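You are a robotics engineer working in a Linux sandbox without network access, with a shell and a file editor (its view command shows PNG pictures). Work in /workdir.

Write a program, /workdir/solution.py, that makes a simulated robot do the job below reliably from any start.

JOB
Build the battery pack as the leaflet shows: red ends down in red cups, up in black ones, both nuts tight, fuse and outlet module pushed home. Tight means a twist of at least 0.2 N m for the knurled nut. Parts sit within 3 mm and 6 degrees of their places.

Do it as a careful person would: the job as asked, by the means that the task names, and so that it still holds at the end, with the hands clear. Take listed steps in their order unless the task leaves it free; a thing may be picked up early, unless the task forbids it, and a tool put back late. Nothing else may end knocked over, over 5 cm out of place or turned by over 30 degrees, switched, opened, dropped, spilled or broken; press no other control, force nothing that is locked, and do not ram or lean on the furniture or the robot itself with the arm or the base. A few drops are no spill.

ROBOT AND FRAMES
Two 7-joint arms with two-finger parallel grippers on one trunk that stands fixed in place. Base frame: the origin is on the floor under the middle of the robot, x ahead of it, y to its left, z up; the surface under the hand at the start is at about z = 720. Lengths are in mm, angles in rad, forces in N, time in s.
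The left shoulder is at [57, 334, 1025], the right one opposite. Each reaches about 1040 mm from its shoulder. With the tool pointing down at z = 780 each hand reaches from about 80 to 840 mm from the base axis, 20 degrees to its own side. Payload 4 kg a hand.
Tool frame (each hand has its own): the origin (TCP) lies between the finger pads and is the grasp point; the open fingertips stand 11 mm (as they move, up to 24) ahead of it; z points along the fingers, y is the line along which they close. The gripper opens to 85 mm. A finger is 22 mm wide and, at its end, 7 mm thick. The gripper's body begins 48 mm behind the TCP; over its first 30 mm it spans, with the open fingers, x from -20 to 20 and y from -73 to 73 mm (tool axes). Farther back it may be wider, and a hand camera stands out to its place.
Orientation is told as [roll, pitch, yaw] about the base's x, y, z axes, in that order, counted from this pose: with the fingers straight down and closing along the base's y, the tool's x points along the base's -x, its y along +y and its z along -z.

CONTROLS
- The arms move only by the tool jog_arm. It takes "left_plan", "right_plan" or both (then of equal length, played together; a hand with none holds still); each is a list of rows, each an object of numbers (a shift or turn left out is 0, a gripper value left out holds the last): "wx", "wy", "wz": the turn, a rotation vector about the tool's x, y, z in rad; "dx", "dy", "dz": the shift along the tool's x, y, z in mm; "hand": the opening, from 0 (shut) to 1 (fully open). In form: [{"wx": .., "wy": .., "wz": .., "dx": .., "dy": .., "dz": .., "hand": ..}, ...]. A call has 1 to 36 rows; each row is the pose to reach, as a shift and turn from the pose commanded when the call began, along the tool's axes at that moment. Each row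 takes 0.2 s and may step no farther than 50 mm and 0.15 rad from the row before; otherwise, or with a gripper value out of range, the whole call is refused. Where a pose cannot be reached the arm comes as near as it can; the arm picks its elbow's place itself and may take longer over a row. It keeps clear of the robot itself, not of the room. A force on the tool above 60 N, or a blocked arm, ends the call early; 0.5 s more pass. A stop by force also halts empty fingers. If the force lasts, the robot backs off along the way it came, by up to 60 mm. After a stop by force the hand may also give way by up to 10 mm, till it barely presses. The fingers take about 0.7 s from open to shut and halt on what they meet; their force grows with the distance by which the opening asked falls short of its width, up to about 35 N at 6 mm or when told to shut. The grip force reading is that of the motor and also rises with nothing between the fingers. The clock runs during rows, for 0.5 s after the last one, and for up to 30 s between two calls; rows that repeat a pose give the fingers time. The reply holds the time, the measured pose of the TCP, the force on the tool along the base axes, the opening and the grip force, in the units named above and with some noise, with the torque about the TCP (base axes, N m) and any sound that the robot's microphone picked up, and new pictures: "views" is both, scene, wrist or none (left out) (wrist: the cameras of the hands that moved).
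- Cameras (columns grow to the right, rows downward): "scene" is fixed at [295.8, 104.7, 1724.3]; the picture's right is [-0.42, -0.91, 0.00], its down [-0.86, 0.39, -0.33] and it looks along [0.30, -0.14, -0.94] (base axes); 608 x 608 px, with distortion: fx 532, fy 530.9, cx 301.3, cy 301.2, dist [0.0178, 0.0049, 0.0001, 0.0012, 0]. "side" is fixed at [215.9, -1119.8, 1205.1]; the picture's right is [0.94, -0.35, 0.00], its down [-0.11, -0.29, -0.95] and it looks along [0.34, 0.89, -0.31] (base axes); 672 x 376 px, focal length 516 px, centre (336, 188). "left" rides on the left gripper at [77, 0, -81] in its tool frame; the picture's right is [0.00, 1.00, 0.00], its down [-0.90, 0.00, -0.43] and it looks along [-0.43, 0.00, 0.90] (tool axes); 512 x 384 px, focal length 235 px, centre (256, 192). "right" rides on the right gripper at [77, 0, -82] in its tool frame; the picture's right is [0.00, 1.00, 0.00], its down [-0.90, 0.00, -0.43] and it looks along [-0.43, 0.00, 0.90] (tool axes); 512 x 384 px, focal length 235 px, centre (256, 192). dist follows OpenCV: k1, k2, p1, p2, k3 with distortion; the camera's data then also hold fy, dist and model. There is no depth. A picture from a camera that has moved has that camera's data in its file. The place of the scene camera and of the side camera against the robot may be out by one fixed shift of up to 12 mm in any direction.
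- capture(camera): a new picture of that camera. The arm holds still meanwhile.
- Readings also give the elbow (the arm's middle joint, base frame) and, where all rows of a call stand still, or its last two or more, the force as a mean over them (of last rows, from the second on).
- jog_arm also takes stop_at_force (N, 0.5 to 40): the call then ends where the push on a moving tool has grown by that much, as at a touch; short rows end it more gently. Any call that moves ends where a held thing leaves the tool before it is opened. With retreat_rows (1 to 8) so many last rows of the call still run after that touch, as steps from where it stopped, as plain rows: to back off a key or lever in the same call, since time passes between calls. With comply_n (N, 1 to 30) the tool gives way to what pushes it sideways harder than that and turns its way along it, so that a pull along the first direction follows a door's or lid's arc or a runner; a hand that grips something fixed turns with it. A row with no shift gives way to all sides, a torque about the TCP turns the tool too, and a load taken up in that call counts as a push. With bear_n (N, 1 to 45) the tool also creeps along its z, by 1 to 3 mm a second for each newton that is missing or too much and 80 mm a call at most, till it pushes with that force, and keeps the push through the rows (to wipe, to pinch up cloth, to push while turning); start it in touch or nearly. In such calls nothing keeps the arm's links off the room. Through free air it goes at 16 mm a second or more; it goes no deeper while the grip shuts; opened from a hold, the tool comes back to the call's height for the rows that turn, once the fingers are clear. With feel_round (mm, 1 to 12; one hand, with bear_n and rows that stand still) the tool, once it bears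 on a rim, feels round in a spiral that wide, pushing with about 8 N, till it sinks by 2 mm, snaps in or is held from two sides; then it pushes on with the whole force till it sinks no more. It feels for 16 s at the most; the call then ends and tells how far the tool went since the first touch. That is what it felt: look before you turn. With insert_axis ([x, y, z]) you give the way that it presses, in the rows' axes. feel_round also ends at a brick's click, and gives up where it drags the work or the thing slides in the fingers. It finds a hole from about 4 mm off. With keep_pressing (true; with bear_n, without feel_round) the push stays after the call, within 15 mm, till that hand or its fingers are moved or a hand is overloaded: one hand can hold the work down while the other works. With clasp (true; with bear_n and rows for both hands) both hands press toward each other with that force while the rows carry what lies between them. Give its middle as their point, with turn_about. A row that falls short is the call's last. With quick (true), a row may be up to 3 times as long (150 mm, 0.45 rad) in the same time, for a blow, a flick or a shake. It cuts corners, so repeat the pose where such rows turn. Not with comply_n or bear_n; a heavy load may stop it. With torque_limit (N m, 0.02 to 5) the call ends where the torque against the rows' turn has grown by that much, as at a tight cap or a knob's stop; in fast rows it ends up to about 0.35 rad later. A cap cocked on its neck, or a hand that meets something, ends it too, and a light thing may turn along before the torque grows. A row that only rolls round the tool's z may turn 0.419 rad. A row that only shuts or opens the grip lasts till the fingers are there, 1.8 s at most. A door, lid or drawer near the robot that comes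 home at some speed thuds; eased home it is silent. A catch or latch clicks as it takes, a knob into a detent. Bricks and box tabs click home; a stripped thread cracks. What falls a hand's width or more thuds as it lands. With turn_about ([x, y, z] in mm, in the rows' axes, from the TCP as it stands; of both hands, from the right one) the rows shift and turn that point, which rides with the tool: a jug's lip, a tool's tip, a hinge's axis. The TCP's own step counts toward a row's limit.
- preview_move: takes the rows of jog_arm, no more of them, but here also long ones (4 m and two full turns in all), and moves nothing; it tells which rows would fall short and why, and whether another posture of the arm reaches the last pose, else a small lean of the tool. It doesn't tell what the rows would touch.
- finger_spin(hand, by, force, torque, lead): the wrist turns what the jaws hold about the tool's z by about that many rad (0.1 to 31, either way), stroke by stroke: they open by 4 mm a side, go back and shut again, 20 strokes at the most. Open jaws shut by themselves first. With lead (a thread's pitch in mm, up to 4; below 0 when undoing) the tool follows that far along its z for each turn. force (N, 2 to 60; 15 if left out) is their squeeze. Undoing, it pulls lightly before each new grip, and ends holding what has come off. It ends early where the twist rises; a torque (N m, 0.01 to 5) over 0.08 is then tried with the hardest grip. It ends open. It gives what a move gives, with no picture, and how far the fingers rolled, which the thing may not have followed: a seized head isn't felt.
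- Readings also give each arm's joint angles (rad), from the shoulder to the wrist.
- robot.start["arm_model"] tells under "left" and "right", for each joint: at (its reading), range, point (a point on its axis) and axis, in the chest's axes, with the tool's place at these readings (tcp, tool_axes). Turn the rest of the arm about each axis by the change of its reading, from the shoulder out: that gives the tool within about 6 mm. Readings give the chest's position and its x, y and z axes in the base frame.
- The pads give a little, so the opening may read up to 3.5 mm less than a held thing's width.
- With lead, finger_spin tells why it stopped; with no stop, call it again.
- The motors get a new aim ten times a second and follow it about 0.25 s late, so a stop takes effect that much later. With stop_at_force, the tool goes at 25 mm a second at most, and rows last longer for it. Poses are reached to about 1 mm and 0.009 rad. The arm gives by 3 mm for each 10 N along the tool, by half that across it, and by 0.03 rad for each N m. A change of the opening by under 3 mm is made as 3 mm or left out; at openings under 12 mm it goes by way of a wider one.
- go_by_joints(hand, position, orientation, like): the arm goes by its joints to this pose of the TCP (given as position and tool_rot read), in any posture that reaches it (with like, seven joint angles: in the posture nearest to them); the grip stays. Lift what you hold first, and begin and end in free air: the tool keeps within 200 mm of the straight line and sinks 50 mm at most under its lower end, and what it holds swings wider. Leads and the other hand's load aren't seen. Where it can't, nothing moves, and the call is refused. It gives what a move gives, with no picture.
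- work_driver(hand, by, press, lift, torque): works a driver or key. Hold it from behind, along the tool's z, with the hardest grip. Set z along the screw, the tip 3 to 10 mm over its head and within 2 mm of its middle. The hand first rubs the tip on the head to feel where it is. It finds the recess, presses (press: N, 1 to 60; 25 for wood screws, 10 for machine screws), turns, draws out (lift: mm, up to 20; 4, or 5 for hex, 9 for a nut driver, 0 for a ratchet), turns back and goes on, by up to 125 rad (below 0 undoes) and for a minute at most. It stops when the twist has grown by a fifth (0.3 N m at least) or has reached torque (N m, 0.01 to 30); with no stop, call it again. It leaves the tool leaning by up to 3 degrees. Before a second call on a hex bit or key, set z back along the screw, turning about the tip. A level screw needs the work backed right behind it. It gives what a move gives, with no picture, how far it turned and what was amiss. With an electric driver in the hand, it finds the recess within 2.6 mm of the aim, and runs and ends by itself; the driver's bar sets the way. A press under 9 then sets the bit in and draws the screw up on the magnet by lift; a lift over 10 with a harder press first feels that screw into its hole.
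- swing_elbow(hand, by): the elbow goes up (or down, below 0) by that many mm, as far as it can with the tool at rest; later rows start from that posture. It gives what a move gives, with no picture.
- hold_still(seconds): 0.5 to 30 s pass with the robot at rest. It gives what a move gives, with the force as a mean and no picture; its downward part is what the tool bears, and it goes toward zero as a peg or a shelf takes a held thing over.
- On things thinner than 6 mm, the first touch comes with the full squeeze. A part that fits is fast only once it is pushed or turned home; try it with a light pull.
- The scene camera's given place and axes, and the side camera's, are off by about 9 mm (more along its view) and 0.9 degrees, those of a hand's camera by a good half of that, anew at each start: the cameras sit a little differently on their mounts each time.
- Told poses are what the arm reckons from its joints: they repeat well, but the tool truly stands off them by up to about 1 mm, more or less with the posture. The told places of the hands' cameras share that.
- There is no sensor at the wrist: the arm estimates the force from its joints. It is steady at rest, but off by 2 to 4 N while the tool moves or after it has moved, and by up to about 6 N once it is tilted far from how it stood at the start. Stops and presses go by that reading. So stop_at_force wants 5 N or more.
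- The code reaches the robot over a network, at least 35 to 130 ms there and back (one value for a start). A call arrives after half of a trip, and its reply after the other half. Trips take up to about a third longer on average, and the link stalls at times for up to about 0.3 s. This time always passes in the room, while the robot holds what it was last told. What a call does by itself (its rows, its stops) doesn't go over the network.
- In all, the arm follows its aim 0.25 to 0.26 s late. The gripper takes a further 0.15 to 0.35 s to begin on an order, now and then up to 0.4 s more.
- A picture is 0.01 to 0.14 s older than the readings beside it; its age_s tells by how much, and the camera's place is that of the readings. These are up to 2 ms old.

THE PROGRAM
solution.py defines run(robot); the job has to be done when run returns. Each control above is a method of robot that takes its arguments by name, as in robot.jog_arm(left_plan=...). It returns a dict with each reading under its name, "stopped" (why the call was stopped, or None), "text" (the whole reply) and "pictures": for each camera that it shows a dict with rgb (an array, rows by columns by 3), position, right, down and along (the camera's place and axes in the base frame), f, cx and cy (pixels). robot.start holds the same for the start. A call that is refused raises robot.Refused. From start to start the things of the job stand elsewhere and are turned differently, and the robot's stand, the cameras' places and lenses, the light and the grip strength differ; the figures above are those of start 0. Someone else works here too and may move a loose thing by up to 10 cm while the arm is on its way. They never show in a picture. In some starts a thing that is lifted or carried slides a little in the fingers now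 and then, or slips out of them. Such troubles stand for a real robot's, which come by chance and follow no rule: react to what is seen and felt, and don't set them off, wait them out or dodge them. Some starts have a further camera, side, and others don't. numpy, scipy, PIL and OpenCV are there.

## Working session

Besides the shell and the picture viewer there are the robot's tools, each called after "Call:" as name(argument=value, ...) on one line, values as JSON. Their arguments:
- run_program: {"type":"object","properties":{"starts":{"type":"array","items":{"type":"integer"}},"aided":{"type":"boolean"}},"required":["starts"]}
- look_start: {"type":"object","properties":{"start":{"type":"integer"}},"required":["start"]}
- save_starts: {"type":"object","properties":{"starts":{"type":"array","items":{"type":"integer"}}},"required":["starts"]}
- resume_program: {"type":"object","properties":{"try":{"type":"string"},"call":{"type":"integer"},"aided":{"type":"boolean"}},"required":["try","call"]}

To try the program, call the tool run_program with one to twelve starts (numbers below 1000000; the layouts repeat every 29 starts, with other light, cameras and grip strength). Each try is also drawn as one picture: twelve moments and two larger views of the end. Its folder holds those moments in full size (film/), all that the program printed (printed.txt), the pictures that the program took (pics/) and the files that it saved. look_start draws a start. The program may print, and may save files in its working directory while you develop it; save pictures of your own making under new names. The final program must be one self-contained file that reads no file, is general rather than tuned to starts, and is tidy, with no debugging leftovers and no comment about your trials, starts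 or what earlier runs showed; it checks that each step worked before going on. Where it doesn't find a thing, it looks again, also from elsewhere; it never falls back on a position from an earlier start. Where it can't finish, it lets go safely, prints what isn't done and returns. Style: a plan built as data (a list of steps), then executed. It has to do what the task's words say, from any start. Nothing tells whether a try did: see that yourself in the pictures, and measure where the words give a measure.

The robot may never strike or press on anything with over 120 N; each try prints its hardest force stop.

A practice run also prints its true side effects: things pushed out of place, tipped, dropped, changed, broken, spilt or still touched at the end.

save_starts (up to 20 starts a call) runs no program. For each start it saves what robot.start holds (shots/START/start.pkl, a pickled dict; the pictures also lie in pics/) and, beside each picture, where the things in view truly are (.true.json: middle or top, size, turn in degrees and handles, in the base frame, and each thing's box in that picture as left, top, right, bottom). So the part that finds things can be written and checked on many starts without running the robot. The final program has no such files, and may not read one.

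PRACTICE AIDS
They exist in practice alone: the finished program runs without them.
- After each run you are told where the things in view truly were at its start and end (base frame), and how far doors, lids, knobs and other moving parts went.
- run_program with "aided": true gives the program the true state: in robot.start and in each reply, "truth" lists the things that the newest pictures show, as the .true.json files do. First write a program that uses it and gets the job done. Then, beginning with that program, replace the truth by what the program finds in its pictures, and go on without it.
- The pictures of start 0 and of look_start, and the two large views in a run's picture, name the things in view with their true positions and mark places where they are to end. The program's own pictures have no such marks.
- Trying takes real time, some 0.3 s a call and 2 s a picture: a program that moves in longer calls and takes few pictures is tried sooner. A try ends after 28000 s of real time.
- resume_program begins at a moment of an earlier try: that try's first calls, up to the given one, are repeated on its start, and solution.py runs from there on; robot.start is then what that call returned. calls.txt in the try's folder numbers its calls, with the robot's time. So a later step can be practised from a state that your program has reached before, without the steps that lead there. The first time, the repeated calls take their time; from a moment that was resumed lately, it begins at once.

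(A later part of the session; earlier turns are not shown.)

```bash
cd /workdir; ls; ls src dev; wc -l src/*.py; cat src/10_geometry.py
```

```text
dev
pics
runs
shots
solution.py
src
start0
v
dev:
all.py
base.py
cal.py
cams4.pkl
e1.py
e2.py
e3.py
e4.py
e5.py
kin.py
kin2.py
lib.py
m1.py
m2.py
m3.py
m4.py
meas.py
mounts.pkl
o1.txt
o2.txt
scene0.pkl
scene1.pkl
scene13.pkl
scene14.pkl
scene16.pkl
scene17.pkl
scene2.pkl
scene21.pkl
scene3.pkl
scene4.pkl
scene8.pkl
scene9.pkl
sheet.py
sift.pkl
sift.py
t1.py
t10.py
t11.py
t12.py
t13.py
t2.py
t3.py
t4.py
t5.py
t6.py
t7.py
t8.py
t9.py

src:
10_geometry.py
20_shapes.py
30_vision.py
35_search.py
40_scene.py
45_relief.py
50_arms.py
  240 src/10_geometry.py
  182 src/20_shapes.py
  295 src/30_vision.py
  127 src/35_search.py
  198 src/40_scene.py
   61 src/45_relief.py
  275 src/50_arms.py
 1378 total
import functools
import itertools
from collections import namedtuple

import cv2
import numpy as np
from scipy import ndimage
from scipy.spatial.transform import Rotation

# ---------------------------------------------------------------------------
# Geometry. Poses are 4 x 4 matrices; lengths are in mm.
# ---------------------------------------------------------------------------

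X, Y, Z = np.eye(3)
norm = np.linalg.norm
inv = np.linalg.inv


def unit(v):
    return np.asarray(v, float) / (norm(v, axis=-1, keepdims=True) + 1e-12)


def pose(position=(0, 0, 0), axes=None):
    T = np.eye(4)
    T[:3, 3] = position
    if axes is not None:
        T[:3, :3] = axes
    return T


def shift(x=0.0, y=0.0, z=0.0):
    return pose((x, y, z))


def twist(v):
    """The pose with shift v[:3] and rotation vector v[3:]."""
    return pose(v[:3], cv2.Rodrigues(np.array(v[3:], float))[0])


def untwist(T):
    return np.r_[T[:3, 3], Rotation.from_matrix(T[:3, :3]).as_rotvec()]


def turn(axis, degrees):
    return twist(np.r_[0, 0, 0, unit(axis) * np.radians(degrees)])


def about(point, T):
    """The motion T, taken about a point instead of the origin."""
    return pose(point) @ T @ pose(-np.asarray(point, float))


def apply(T, points):
    return np.asarray(points, float) @ T[:3, :3].T + T[:3, 3]


def angle(a, b):
    return float(np.degrees(np.arccos(np.clip(unit(a) @ unit(b), -1, 1))))


def gap(A, B):
    """Distance (mm) and angle (degrees) between two poses."""
    v = untwist(inv(A) @ B)
    return norm(v[:3]), np.degrees(norm(v[3:]))


def aligning(a, b):
    """The least turn that takes direction a to direction b."""
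    axis = np.cross(a, b)
    return turn(axis if norm(axis) > 1e-6 else np.cross(a, [0.3, 0.5, 0.8]), angle(a, b))


def between(A, B, shares, extra=0):
    """Poses on the way from A to B: z swings the shortest way, and the roll about it takes `extra` more turns."""
    relative = inv(A) @ B
    swing = aligning(Z, relative[:3, 2])
    rolled = inv(swing) @ relative
    swing, roll = untwist(swing)[3:], np.degrees(np.arctan2(rolled[1, 0], rolled[0, 0])) + 360 * extra
    return np.array([A @ twist(share * np.r_[relative[:3, 3], swing]) @ turn(Z, share * roll) for share in shares])


def spaced(low, high, step):
    """Middles of equal pieces, about `step` long, of a span."""
    n = max(1, int(round((high - low) / step)))
    return low + (np.arange(n) + 0.5) * (high - low) / n


def grid(*spans):
    """Every combination of one value from each span, as rows."""
    return np.stack(np.meshgrid(*spans, indexing="ij"), -1).reshape(-1, len(spans)).astype(float)


def ramp(value, low, high):
    """0 at `low`, 1 at `high`, and level beyond them."""
    return np.clip((value - low) / (high - low), 0, 1)


Solid = namedtuple("Solid", "round frame half colour")


def box(x, y, length, width, low, high, colour=None):
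    return Solid(False, shift(x, y, (low + high) / 2), np.array([length, width, high - low]) / 2, colour)


def cylinder(x, y, radius, low, high, colour=None):
    return Solid(True, shift(x, y, (low + high) / 2), np.array([radius, radius, (high - low) / 2]), colour)


def moved(T, solids):
    return [s._replace(frame=T @ s.frame) for s in solids]


class Solids:
    """A set of boxes and cylinders that answers distance and line-of-sight questions."""

    def __init__(self, solids):
        self.items = list(solids)
        frames = np.array([s.frame for s in self.items]).reshape(-1, 4, 4)
        self.axes, self.centres = frames[:, :3, :3], frames[:, :3, 3]
        self.half = np.array([s.half for s in self.items]).reshape(-1, 3)
        self.round = np.array([s.round for s in self.items], bool)
        self.extent = np.einsum("mij,mj->mi", np.abs(self.axes), self.half)

    def bounds(self):
        return (self.centres - self.extent).min(0), (self.centres + self.extent).max(0)

    def near(self, low, high):
        return np.flatnonzero(((self.centres + self.extent > low) & (self.centres - self.extent < high)).all(1))

    def local(self, points, which):
        return (points[None] - self.centres[which, None]) @ self.axes[which]

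    def distance(self, points, cap=15.0):
        """Signed distance from each point to the nearest solid, `cap` at most."""
        least = np.full(len(points), float(cap))
        if not len(points):
            return least
        for i in self.near(points.min(0) - cap, points.max(0) + cap):
            close = np.flatnonzero((np.abs(points - self.centres[i]) < self.extent[i] + cap).all(1))
            q = np.abs((points[close] - self.centres[i]) @ self.axes[i])
            if self.round[i]:
                q = np.c_[np.hypot(q[:, 0], q[:, 1]) - self.half[i, 0], q[:, 2] - self.half[i, 2]]
            else:
                q = q - self.half[i]
            least[close] = np.minimum(least[close], norm(np.maximum(q, 0), axis=1) + np.minimum(q.max(1), 0))
        return least

    def hides(self, points, eye, grow=0.0):
        """Which points have a solid (grown by `grow`) between themselves and the eye."""
        if not len(points):
            return np.zeros(0, bool)
        which = self.near(np.minimum(points.min(0), eye) - 5, np.maximum(points.max(0), eye) + 5)
        start = self.local(points, which)
        ray = self.local(eye[None], which) - start
        ray[np.abs(ray) < 1e-9] = 1e-9
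        half = np.maximum(self.half[which, None] + grow, 1e-3)
        a, b = (-half - start) / ray, (half - start) / ray
        enter, leave = np.minimum(a, b).max(2), np.maximum(a, b).min(2)
        square = (ray[..., :2] ** 2).sum(2)
        middle = -(ray[..., :2] * start[..., :2]).sum(2) / square
        spread = middle ** 2 - ((start[..., :2] ** 2).sum(2) - half[..., 0] ** 2) / square
        spread = np.sign(spread) * np.sqrt(np.abs(spread))
        is_round = self.round[which, None]
        enter = np.where(is_round, np.maximum(enter, middle - spread), enter)
        leave = np.where(is_round, np.minimum(leave, middle + spread), leave)
        return (np.maximum(enter, 0) < np.minimum(leave, 1)).any(0)


def circle(radius, z=0.0, step=2.0):
    """Rows of point, tangent and inward direction round a level circle."""
    a = spaced(0, 2 * np.pi, min(step / radius, 0.6))
    c, s, o = np.cos(a), np.sin(a), np.zeros_like(a)
    return np.c_[radius * c, radius * s, z + o, -s, c, o, -c, -s, o]


def line(a, b, inward, step=2.0):
    """Rows of point, tangent and inward direction along a line."""
    a, b = np.array(a, float), np.array(b, float)
    length = norm(b - a)
    trim = min(1.0, length / 4)
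    t = spaced(trim, length - trim, max(step, length / 40))[:, None]
    return np.c_[a + t * unit(b - a), 0 * t + unit(b - a), 0 * t + unit(inward)]


def carried(T, rows):
    """Rows of a point and some directions, moved by T."""
    out = (rows.reshape(-1, 3) @ T[:3, :3].T).reshape(rows.shape)
    out[:, :3] += T[:3, 3]
    return out


def solid_edges(solid):
    """The edges of a solid, one array of rows for each."""
    h = solid.half
    if solid.round:
        edges = [circle(h[0], z) for z in (-h[2], h[2])]
        for rows in edges:
            rows[:, 6:] = unit(-rows[:, :3] / h ** 2)
    else:
        corners = [np.array(c) for c in itertools.product((-1, 1), repeat=3)]
        edges = [line(a * h, b * h, -a - b) for a, b in itertools.combinations(corners, 2) if (a != b).sum() == 1]
    return [carried(solid.frame, rows) for rows in edges]


def solid_flanks(solid, eye):
    """The two straight outlines that a cylinder shows to an eye."""
    x, y, _ = (eye - solid.frame[:3, 3]) @ solid.frame[:3, :3]
    radius, _, half = solid.half
    if np.hypot(x, y) < 1.05 * radius:
        return []
    turns = np.arctan2(y, x) + np.array([-1, 1]) * np.arccos(radius / np.hypot(x, y))
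    feet = radius * np.c_[np.cos(turns), np.sin(turns), [0, 0]]
    return [carried(solid.frame, line(foot - half * Z, foot + half * Z, -foot)) for foot in feet]


def solid_skin(solid, step):
    """Rows of point and outward normal, spread over the surface of a solid."""
    h, rows = solid.half, []
    if solid.round:
        ring = circle(h[0], 0, step)[:, :3]
        rows += [np.c_[ring + z * Z, ring / h[0]] for z in spaced(-h[2], h[2], step)]
        disc = np.vstack([circle(r, 0, step)[:, :3] for r in spaced(0, h[0], step)])
        rows += [np.c_[disc + side * h[2] * Z, 0 * disc + side * Z] for side in (-1, 1)]
    else:
        for k, side in itertools.product(range(3), (-1, 1)):
            points = grid(*([side * h[k]] if i == k else spaced(-h[i], h[i], step) for i in range(3)))
            rows.append(np.c_[points, 0 * points + side * np.eye(3)[k]])
    return carried(solid.frame, np.vstack(rows))


def solid_hull(solid, step):
    """Points on the surface of a solid, its edges and corners among them."""
    spans = [np.linspace(-h, h, int(np.ceil(2 * h / step)) + 1) for h in solid.half]
    if solid.round:
        ring = circle(solid.half[0], 0, step)[:, :3]
        points = np.vstack([ring + z * Z for z in spans[2]] + [ring / 2 + z * Z for z in spans[2][[0, -1]]])
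    else:
        points = grid(*spans)
        points = points[(np.abs(points) > solid.half - 1e-6).any(1)]
    return apply(solid.frame, points)
```

```bash
cd /workdir; cat src/20_shapes.py
```

```text
# ---------------------------------------------------------------------------
# Shapes. Each has its origin under its middle, and lies as it does in the
# finished pack, whose long axis is y.
# ---------------------------------------------------------------------------

COLOURS = (None, "mat", "wood", "blue", "red", "green", "yellow", "orange", "white", "grey", "metal", "knurl", "black")
TABLE_HEIGHT = 720.0
MAT_THICKNESS = 12.0


def bore(x, y, z, radius, colour):
    """The rim of a round hole, or of a spot, in a level face of the given colour."""
    return carried(shift(x, y), circle(radius, z) * np.repeat([1, 1, -1], 3)), colour


def slot(x, y, z, length, width, colour):
    """The rim of an oblong hole in a level face of the given colour."""
    corners = [np.array([i * length / 2, j * width / 2, 0]) for i, j in ((1, 1), (-1, 1), (-1, -1), (1, -1))]
    rows = [line(corners[i - 1], corners[i], corners[i - 1] + corners[i]) for i in range(4)]
    return carried(shift(x, y, z), np.vstack(rows)), colour


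UPRIGHT, UPSIDE_DOWN, ON_SIDE, ON_END = np.eye(4), turn(Y, 180), turn(Y, 90), turn(X, 90)
ROUND = 0


class Shape:
    """Solids and face marks, with the samples by which the cameras know them.

    `rests` are the ways it can lie; `fold` is how often it repeats in a turn about its z (ROUND: always);
    `reversible`: it may be turned end over end; `handle` tells by which solid it is held, if not by all.
    """

    def __init__(self, name, solids, marks=(), rests=(UPRIGHT,), fold=2, step=3.0, reversible=False, handle=None):
        self.name, self.solids, self.rests, self.fold = name, solids, rests, fold
        self.body, self.handle = Solids(solids), Solids(solids if handle is None else [solids[handle]])
        self.low, self.high = self.body.bounds()
        self.middle, self.radius = (self.low + self.high) / 2, norm(self.high - self.low) / 2
        self.twins = np.array([about(self.middle, way) @ turn(Z, yaw) for way in (UPRIGHT, UPSIDE_DOWN)[:1 + reversible]
                               for yaw in np.arange(0, 360, 15 if fold == ROUND else 360 / fold)])
        self.edges = [(rows, s.colour) for s in solids for rows in solid_edges(s)] + list(marks)
        skins = [solid_skin(s, step) for s in solids]
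        skin = np.vstack(skins)
        colour = np.concatenate([np.full(len(rows), COLOURS.index(s.colour)) for rows, s in zip(skins, solids)])
        bare = self.body.distance(skin[:, :3] + 0.3 * skin[:, 3:]) > 0.1
        self.skin, self.skin_colour = skin[bare & (colour > 0)], colour[bare & (colour > 0)]
        self.hull = np.vstack([solid_hull(s, step) for s in solids])
        self.core = self.skin[:, :3] - 2.5 * self.skin[:, 3:]

    def outline(self, eye):
        """Edge samples as seen from an eye: their rows, their colours and the edge that each lies on."""
        edges = self.edges + [(rows, s.colour) for s in self.solids if s.round for rows in solid_flanks(s, eye)]
        counts = [len(rows) for rows, _ in edges]
        colours = np.repeat([COLOURS.index(colour) for _, colour in edges], counts)
        return np.vstack([rows for rows, _ in edges]), colours, np.repeat(np.arange(len(edges)), counts)

    def resting(self, rest, x, y, yaw, floor):
        """Its pose when it lies in that way on a level floor, with its middle over x, y."""
        turned = turn(Z, yaw) @ rest @ pose(-self.middle)
        return shift(x, y, floor - apply(turned, self.hull)[:, 2].min()) @ turned

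    def yaws(self, rest, step):
        """The turns about the vertical that differ when it lies in that way."""
        if abs(rest[2, 2]) < 0.5:
            return spaced(0, 360, step)
        return np.zeros(1) if self.fold == ROUND else spaced(0, 360 / self.fold, step)


RINGS = [(x, y) for x in (40, 115) for y in (180, 235, 290, 345)]
MAT = Shape(
    "mat",
    [box(0, 0, 340, 800, 0, 12, "mat"), cylinder(-110, -170, 8, 12, 31, "white")]
    + [cylinder(x, y, 14.4, 12, 24.5, "white") for x, y in RINGS]
    + [cylinder(-75, y, 2.8, 12, 26) for y in (285, 345)],
    [bore(x, y, 24.5, 9.8, "white") for x, y in RINGS],
    fold=1, step=8,
)
LEAFLET_FOOT = Shape("leaflet", [box(0, 0, 8, 420, 0, 1, "white")], step=6)
CUPS = [(x, y, colour) for y, colour in ((40.5, "black"), (13.5, "red"), (-13.5, "black"), (-40.5, "red"))
        for x in (18, -18)]
RODS = (78, -78)
ROD_TOP = 114.0
BASE = Shape(
    "base",
    [box(0, 0, 80, 190, 0, 9.7, "grey")]
    + [cylinder(x, y, 12.5, 9.7, 22.5, colour) for x, y, colour in CUPS]
    + [cylinder(0, y, 3, 9.7, ROD_TOP) for y in RODS],
    [bore(x, y, 22.2, 9.5, colour) for x, y, colour in CUPS],
    fold=1, step=5,
)
CELL = Shape(
    "cell",
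    [cylinder(0, 0, 8.9, 0, 52.4, "green"), cylinder(0, 0, 9, 52.4, 64.2, "red"), cylinder(0, 0, 4, 64.2, 65)],
    rests=(UPRIGHT, UPSIDE_DOWN, ON_SIDE), fold=ROUND,
)
SLEEVE = Shape(
    "sleeve", [cylinder(0, 0, 8, 0, 55, "metal")], [bore(0, 0, z, 3.4, "metal") for z in (0, 55)],
    rests=(UPRIGHT, ON_SIDE), fold=ROUND, reversible=True,
)
PINS = ((4.5, 40.5), (-4.5, 40.5), (0, 13.5), (0, -13.5), (4.5, -40.5), (-4.5, -40.5))
HOLDER = Shape(
    "holder",
    [box(0, 0, 59, 180, 0, 10, "yellow")] + [cylinder(0, y, 9, 10, 20, "yellow") for y in RODS]
    + [cylinder(x, y, 1.5, 10, 24) for x, y in PINS],
    [bore(x, y, 10, 9.8, "yellow") for x, y, _ in CUPS] + [bore(0, y, 20, 3.4, "yellow") for y in RODS],
    step=5, handle=0,
)
RED_LINK, BLACK_LINK = (
    Shape(colour + " link", [box(0, 0, 56, 24, 0, 10, colour)], [bore(x, 0, 10, 2.2, colour) for x in (-4.5, 4.5)])
    for colour in ("red", "black")
)
BLUE_LINK = Shape(
    "blue link", [box(0, 0, 56, 51, 0, 10, "blue")], [bore(0, y, 10, 2.2, "blue") for y in (-13.5, 13.5)], step=4
)
FUSE_SOCKET, OUTLET_SOCKET = (0, 27, 24), (0, -18, 17.5)
BOARD = Shape(
    "board",
    [box(0, 0, 57, 180, 0, 5.3, "green"), box(0, 27, 24, 26, 5.3, 24, "black"), box(0, -18, 36, 44, 5.3, 17.5, "black")],
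    [bore(0, y, 5.3, 3.4, "green") for y in RODS],
    fold=1, step=5, handle=2,
)
NUT = Shape(
    "nut", [cylinder(0, 0, 7, 0, 3), cylinder(0, 0, 13, 3, 15, "knurl")],
    [bore(0, 0, z, 3, "metal") for z in (0, 15)],
    rests=(UPRIGHT, UPSIDE_DOWN, ON_SIDE), fold=ROUND, step=2, handle=1,
)
FUSE = Shape(
    "fuse", [box(0, 0, 15.2, 21.2, 0, 14, "orange"), cylinder(0, 0, 2.5, -16.5, 0, "metal")],
    rests=(ON_SIDE, ON_END, UPSIDE_DOWN), step=2, handle=0,
)
OUTLET = Shape(
    "outlet",
    [box(0, 0, 29.5, 35.7, 0, 19.5, "white")] + [cylinder(x, y, 1.2, -9.7, 0) for x in (-8, 8) for y in (-10, 10)],
    [slot(x, 0, 19.5, 5, 12, "white") for x in (-4.5, 4.5)],
    rests=(UPRIGHT, UPSIDE_DOWN, ON_SIDE, ON_END), handle=0,
)


def fingertip(opening):
    """How far the fingertips stand ahead of the TCP."""
    return np.sqrt(57.5 ** 2 - (opening / 2 - 5.7) ** 2) - 33.1


def pads(opening):
    tip = fingertip(opening)
    return [box(0, side * (opening / 2 + 3.75), 22, 7.5, tip - 37.5, tip, "black") for side in (-1, 1)]


def pad_outlines(opening):
    """The pads as the hand's own camera sees them: their bevels leave only these edges sharp."""
    shape, tip = Shape("pads", pads(opening), step=10), fingertip(opening)
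    shape.body, shape.edges = Solids([]), []
    for side in (-1, 1):
        for a, b, inward, step, colour in (
            ((-10.25, 0, -32), (-10.25, 0, -3), (1, 1, 0), 1, "black"),
            ((-8, 0, -0.25), (7, 0, -0.25), (0, 1, -1), 1, "black"),
            ((11, 0.5, -2.8), (11, 6.5, -2.8), (-1, 0, -1), 0.4, "black"),
            ((11, 1.8, -34), (11, 1.8, -5), -Y, 2, None),
            ((11, 7, -34), (11, 7, -4), -Y, 2, None),
        ):
            rows = carried(shift(0, opening / 2, tip), line(a, b, inward, step))
            shape.edges.append((rows * np.tile([1, side, 1], 3), colour))
    return shape


def gripper(opening):
    """The solids of a hand, in its tool frame."""
    tip, half = fingertip(opening), opening / 2
    backs = [(18, 5, 13, 5, 22), (20, 5, 19, 22, 36), (28, 1, 32, 36, 58)]
    fingers = [box(0, side * (half + (inner + outer) / 2), wide, outer - inner, tip - last, tip - first)
               for wide, inner, outer, first, last in backs for side in (-1, 1)]
    return pads(opening) + fingers + [
        *(box(0, side * (half + 12), 40, 36, tip - 70, tip - 46) for side in (-1, 1)),
        box(0, 0, 40, 124 + opening / 4, -95, min(tip - 58, -55)),
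        cylinder(0, 0, 40, -200, -72),
        cylinder(0, 0, 48, -355, -200),
        box(-42, 0, 26, 42, -132, -82),
        box(83, 0, 40, 34, -118, -80),
        box(62, 0, 50, 90, -178, -112),
    ]
```

```bash
cd /workdir; cat src/30_vision.py
```

```text
# ---------------------------------------------------------------------------
# Vision. Shapes are laid over the pictures of the hand cameras and moved
# until their edges and colours agree with them.
# ---------------------------------------------------------------------------

MAT_COLOUR = np.array([0.43, 0.58, 0.69], np.float32)


def sample(image, pixels, method=cv2.INTER_LINEAR):
    """Image values at an array of (column, row) pairs; 0 outside the image."""
    flat = np.asarray(pixels, np.float32).reshape(-1, 2)
    padded = np.full((-(-max(len(flat), 1) // 1024) * 1024, 2), -9, np.float32)
    padded[:len(flat)] = flat
    values = cv2.remap(image, padded.reshape(-1, 1024, 2), None, method)
    return values.reshape((-1,) + image.shape[2:])[:len(flat)].reshape(pixels.shape[:-1] + image.shape[2:])


def balanced(rgb):
    """A picture scaled so that the mat has its standard colour."""
    image = rgb.astype(np.float32) / 255
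    hue, saturation, value = cv2.split(cv2.cvtColor(image[::3, ::3], cv2.COLOR_RGB2HSV))
    mat = (hue > 188) & (hue < 222) & (saturation > 0.2) & (value > 0.25)
    if mat.sum() < 200:
        return image
    red, green, blue = np.median(image[::3, ::3][mat], axis=0)
    return image * (MAT_COLOUR / np.array([red, green, blue if blue < 0.98 else max(blue, 1.19 * green)], np.float32))


def colour_maps(image):
    """For each of COLOURS, how well each pixel agrees with it."""
    hue, saturation, value = cv2.split(cv2.cvtColor(cv2.GaussianBlur(image, (0, 0), 0.5), cv2.COLOR_RGB2HSV))

    def tint(middle, width, soft, pale, rich):
        off = np.abs((hue - middle + 180) % 360 - 180)
        return ramp(off, width + soft, width) * ramp(saturation, pale, rich) * ramp(value, 0.06, 0.12)

    plain = ramp(saturation, 0.30, 0.20)
    ripple = cv2.GaussianBlur(np.abs(value - cv2.GaussianBlur(value, (0, 0), 1.5)), (0, 0), 2)
    grey, tan = plain * ramp(value, 0.1, 0.2), tint(42, 14, 8, 0.1, 0.2) * ramp(saturation, 0.56, 0.42)
    maps = {
        None: np.full_like(hue, 0.6),
        "mat": tint(205, 9, 7, 0.17, 0.27),
        "wood": tint(32, 10, 8, 0.2, 0.3) * ramp(saturation, 0.66, 0.58),
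        "blue": tint(230, 15, 4, 0.15, 0.25),
        "red": tint(358, 11, 6, 0.15, 0.3),
        "green": tint(128, 30, 20, 0.15, 0.3),
        "yellow": np.maximum(tint(50, 8, 6, 0.3, 0.42), tint(58, 7, 5, 0.14, 0.24)),
        "orange": tint(21, 7, 5, 0.48, 0.6),
        "white": plain * ramp(value, 0.3, 0.45),
        "grey": grey,
        "metal": np.maximum(grey, 0.4 * tan),
        "knurl": np.maximum(np.maximum(grey, 0.6 * tan), ramp(ripple, 0.025, 0.05)),
        "black": ramp(saturation * value, 0.12, 0.07) * ramp(value, 0.62, 0.48),
    }
    return np.vstack([maps[colour] for colour in COLOURS]).astype(np.float32)


class Thing:
    """Something with a pose that pictures can correct: a part, a camera on its mount, the error of a view."""

    def __init__(self, shape=None, place=None):
        self.shape, self.pose, self.askew = shape, np.eye(4) if place is None else place, False

    @property
    def middle(self):
        return apply(self.pose, self.shape.middle)

    @property
    def solids(self):
        return moved(self.pose, self.shape.solids)


class View:
    """One picture of a hand camera, with the pose of the tool and the opening at that moment."""

    def __init__(self, picture, mount, tool, opening):
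        self.mount, self.tool, self.opening, self.error = mount, tool, opening, Thing()
        self.focal, self.centre = picture["f"], np.array([picture["cx"], picture["cy"]]) - 0.5
        image = balanced(picture["rgb"])
        self.size = np.array(image.shape[1::-1])
        self.colours = colour_maps(image)
        smooth = cv2.GaussianBlur(image, (0, 0), 0.6)
        across, down = (cv2.Scharr(smooth, cv2.CV_32F, *order, scale=1 / 32) for order in ((1, 0), (0, 1)))
        self.tensor = np.dstack([np.einsum("ijk,ijk->ij", a, b)
                                 for a, b in ((across, across), (across, down), (down, down))])
        self.faint = max(0.025, 3 * float(np.sqrt(np.median(self.tensor[::4, ::4, 0]))))
        self.cover_hand()

    @property
    def hand(self):
        """Where the tool truly was."""
        return self.tool @ self.error.pose

    @property
    def frame(self):
        return self.hand @ self.mount.pose

    def pixels(self, local):
        return local[..., :2] / np.maximum(local[..., 2:], 5) * self.focal + self.centre

    def project(self, points):
        return self.pixels(apply(inv(self.frame), points))

    def cover_hand(self):
        """Marks the pixels that the hand's own fingers and the picture's border leave free."""
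        self.free = 1 - self.stencil(moved(self.hand, gripper(self.opening)[:11]), 2)
        self.free[:4] = self.free[-4:] = self.free[:, :4] = self.free[:, -4:] = 0

    def stencil(self, solids, grow):
        """The pixels that some solids cover, grown by so many."""
        covered = np.zeros(self.size[::-1], np.uint8)
        for solid in solids:
            local = apply(inv(self.frame), solid_hull(solid, 40))
            if (local[:, 2] > 10).any():
                pixels = self.pixels(local[local[:, 2] > 10]).round().astype(np.int32)
                cv2.fillConvexPoly(covered, cv2.convexHull(pixels), 1)
        return cv2.dilate(covered, np.ones((2 * grow + 1,) * 2, np.uint8))

    def unclaimed(self, solids):
        """The free pixels that none of the solids covers."""
        return self.free & (1 - self.stencil(solids, 1))

    def shows(self, pixels):
        return sample(self.free, pixels, cv2.INTER_NEAREST) > 0

    def colour(self, pixels, colours):
        """How well the pixels agree with the colours; these are indices that broadcast against them."""
        lookup = np.clip(pixels, 0, self.size - 1)
        lookup[..., 1] += colours * self.size[1]
        return sample(self.colours, lookup)

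    def contrast(self, pixels, normals, method=cv2.INTER_LINEAR):
        """The strength of the edges that cross the given normals at the pixels."""
        xx, xy, yy = np.moveaxis(sample(self.tensor, pixels, method), -1, 0)
        a, b = normals[:, :1], normals[:, 1:]
        return np.maximum(a * a * xx + 2 * a * b * xy + b * b * yy, 0) / np.sqrt(np.maximum(xx + yy, 1e-6))


class Trace:
    """What one view should show of one thing: its visible edge samples and surface samples."""

    def __init__(self, view, thing, others=None, carried_along=False, most=450):
        self.view, self.thing, self.carried_along = view, thing, carried_along
        shape, place = thing.shape, self.place()
        eye = apply(inv(place), view.frame[:3, 3])

        def visible(points):
            world = apply(place, points)
            seen = view.shows(view.project(world)) if shape.name != "pads" else np.ones(len(points), bool)
            seen[seen] = ~shape.body.hides(points[seen], eye, -0.12)
            if others is not None:
                seen[seen] = ~others.hides(world[seen], view.frame[:3, 3], -0.12)
            return np.flatnonzero(seen)

        rows, colours, edges = shape.outline(eye)
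        keep = visible(rows[:, :3])
        keep = keep[np.linspace(0, len(keep) - 1, min(len(keep), most)).astype(int)]
        self.rows, self.row_colour, self.edge = rows[keep], colours[keep], edges[keep]
        facing = (unit(eye - shape.skin[:, :3]) * shape.skin[:, 3:]).sum(1)
        front = np.flatnonzero(facing > 0.2)
        keep = front[visible(shape.skin[front, :3])]
        self.share = facing[keep].sum() / max(facing[front].sum(), 1e-6)
        keep = keep[np.linspace(0, len(keep) - 1, min(len(keep), most // 3)).astype(int)]
        self.skin, self.skin_colour = shape.skin[keep, :3], shape.skin_colour[keep]
        self.facing = facing[keep] / (np.bincount(self.skin_colour)[self.skin_colour] + 15)
        self.scale = view.focal / norm(eye - shape.middle)
        self.weight = self.share * min(self.scale, 1.5) ** 2

    def place(self):
        """The thing's pose in the base frame. One that the hand carries along has its pose in the tool frame."""
        return self.view.hand @ self.thing.pose if self.carried_along else self.thing.pose

    def laid(self):
        """The edge samples in the camera's frame, their pixels, and their normals there, which point inward."""
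        rows = carried(inv(self.view.frame) @ self.place(), self.rows)
        pixels = self.view.pixels(rows[:, :3])
        along, inward = (self.view.pixels(rows[:, :3] + 0.1 * rows[:, i:i + 3]) - pixels for i in (3, 6))
        normals = unit(along[:, ::-1] * [1, -1])
        return rows[:, :3], pixels, normals * np.where((normals * inward).sum(1) < 0, -1, 1)[:, None]

    def support(self, pixels, normals, contrast):
        """How much the picture speaks for the edges at the pixels (samples by trials)."""
        inside = self.view.colour(pixels + 1.4 * normals[:, None], self.row_colour[:, None])
        return contrast / (contrast + 2 * self.view.faint) * (0.25 + 0.75 * inside)

    def rate(self, motions):
        """A score for each of some motions of the thing, given as 4 x 4 matrices in the base frame."""
        into = inv(self.view.frame) @ motions @ self.place()

        def pixels(points):
            return self.view.pixels(np.einsum("mij,nj->nmi", into[:, :3, :3], points, optimize=True) + into[:, :3, 3])

        normals, edge = self.laid()[2], pixels(self.rows[:, :3])
        edges = self.support(edge, normals, self.view.contrast(edge, normals)).sum(0) / max(len(self.rows), 1)
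        colours = self.facing @ self.view.colour(pixels(self.skin), self.skin_colour[:, None])
        return edges + 0.5 * colours / max(self.facing.sum(), 1e-6)

    def match(self, reach):
        """For each sample: its point, the gradient of its distance from the picture's edge, that distance, a weight."""
        local, pixels, normals = self.laid()
        steps = np.arange(-reach - 1, reach + 1.1, 0.5)
        across = pixels[:, None] + steps[:, None] * normals[:, None]
        contrast = self.view.contrast(across, normals, cv2.INTER_CUBIC)
        inner = contrast[:, 2:-2]
        peaks = (inner >= contrast[:, 1:-3]) & (inner > contrast[:, 3:-1])
        support = peaks * self.support(across[:, 2:-2], normals, inner)
        best = (support * np.exp(-0.7 * (steps[2:-2] / reach) ** 2)).argmax(1)
        each = np.arange(len(best))
        before, top, after = (contrast[each, best + i] for i in (0, 2, 4))
        found = steps[best + 2] + np.clip(0.5 * (before - after) / np.minimum(before - 2 * top + after, -1e-6), -1, 1)
        depth = local[:, 2:]
        gradient = np.c_[normals, -(normals * local[:, :2] / depth).sum(1)] * self.view.focal / depth
        points, directions = np.hsplit(carried(self.view.frame, np.c_[local, gradient]), 2)
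        return points, directions, -found, support[each, best] ** 2

    def agreement(self):
        """The shares of the edges and of the colours that the picture bears out."""
        _, _, distance, weight = self.match(1.5)
        edges = (ramp(weight, 0.01, 0.12) * np.exp(-0.5 * (distance / 0.9) ** 2)).sum() / max(len(weight), 1)
        colours = self.view.colour(self.view.project(apply(self.place(), self.skin)), self.skin_colour)
        return np.array([edges, self.facing @ colours / max(self.facing.sum(), 1e-6)])


class Freedom:
    """Lets a fit move some things as one: `spread` is how far they may be off (mm, degrees) in the axes of `frame`.

    `off` is the motion by which they have been moved already.
    """

    def __init__(self, things, frame, spread, off=np.eye(4)):
        self.things, self.frame = things, frame
        self.spread = np.array(spread, float) * np.repeat([1, np.pi / 180], 3) + 1e-9
        self.state = untwist(off) / self.spread

    def step(self, by):
        self.state = self.state + by
        for thing in self.things:
            thing.pose = self.frame @ twist(by * self.spread) @ inv(self.frame) @ thing.pose

    def lever(self, trace):
        """The frame (in the base frame) in which it moves the trace's samples against the picture, and the sense."""
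        view = trace.view
        if trace.thing in self.things:
            return (view.hand @ self.frame if trace.carried_along else self.frame), 1
        if view.mount in self.things or (view.error in self.things and not trace.carried_along):
            return view.tool @ self.frame, -1
        return None


def adjust(traces, freedoms, reaches):
    """Moves what is free until the traces' edges lie on those of the pictures, seeking ever nearer by."""
    size = 6 * len(freedoms)
    for reach in reaches:
        terms = []
        for trace in traces:
            points, directions, distance, weight = trace.match(reach)
            columns, slopes = [], []
            for i, freedom in enumerate(freedoms):
                lever = freedom.lever(trace)
                if lever is not None:
                    point, direction = np.hsplit(carried(inv(lever[0]), np.c_[points, directions]), 2)
                    slopes.append(lever[1] * np.c_[direction, np.cross(point, direction)] * freedom.spread)
                    columns += range(6 * i, 6 * i + 6)
            if columns:
                terms.append((columns, np.hstack(slopes), distance, weight))
        state, step = np.concatenate([freedom.state for freedom in freedoms]), np.zeros(size)
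        for tolerance in (reach / 2, reach / 3, reach / 4):
            matrix, vector = np.eye(size), state.copy()
            for columns, slope, distance, weight in terms:
                trust = 2 * weight / (1 + ((distance + slope @ step[columns]) / tolerance) ** 2)
                matrix[np.ix_(columns, columns)] += slope.T @ (slope * trust[:, None])
                vector[columns] += slope.T @ (trust * distance)
            step = -np.linalg.solve(matrix, vector)
        for freedom, by in zip(freedoms, step.reshape(-1, 6)):
            freedom.step(by)


def motions(frame, *spans):
    """Motions for every combination of shifts (mm) and turns (degrees) in the axes of a frame."""
    rows = grid(*spans)
    local = np.tile(np.eye(4), (len(rows), 1, 1))
    local[:, :3, :3], local[:, :3, 3] = Rotation.from_rotvec(rows[:, 3:], degrees=True).as_matrix(), rows[:, :3]
    return frame @ local @ inv(frame)


def either_way(far, step):
    return np.arange(-int(far / step), int(far / step) + 1) * float(step)


def agreement(traces):
    """Edge and colour agreement over some traces, the nearer and fuller ones counting more."""
    weights = np.array([trace.weight for trace in traces])
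    return weights @ np.array([trace.agreement() for trace in traces]).reshape(-1, 2) / max(weights.sum(), 1e-6)
```

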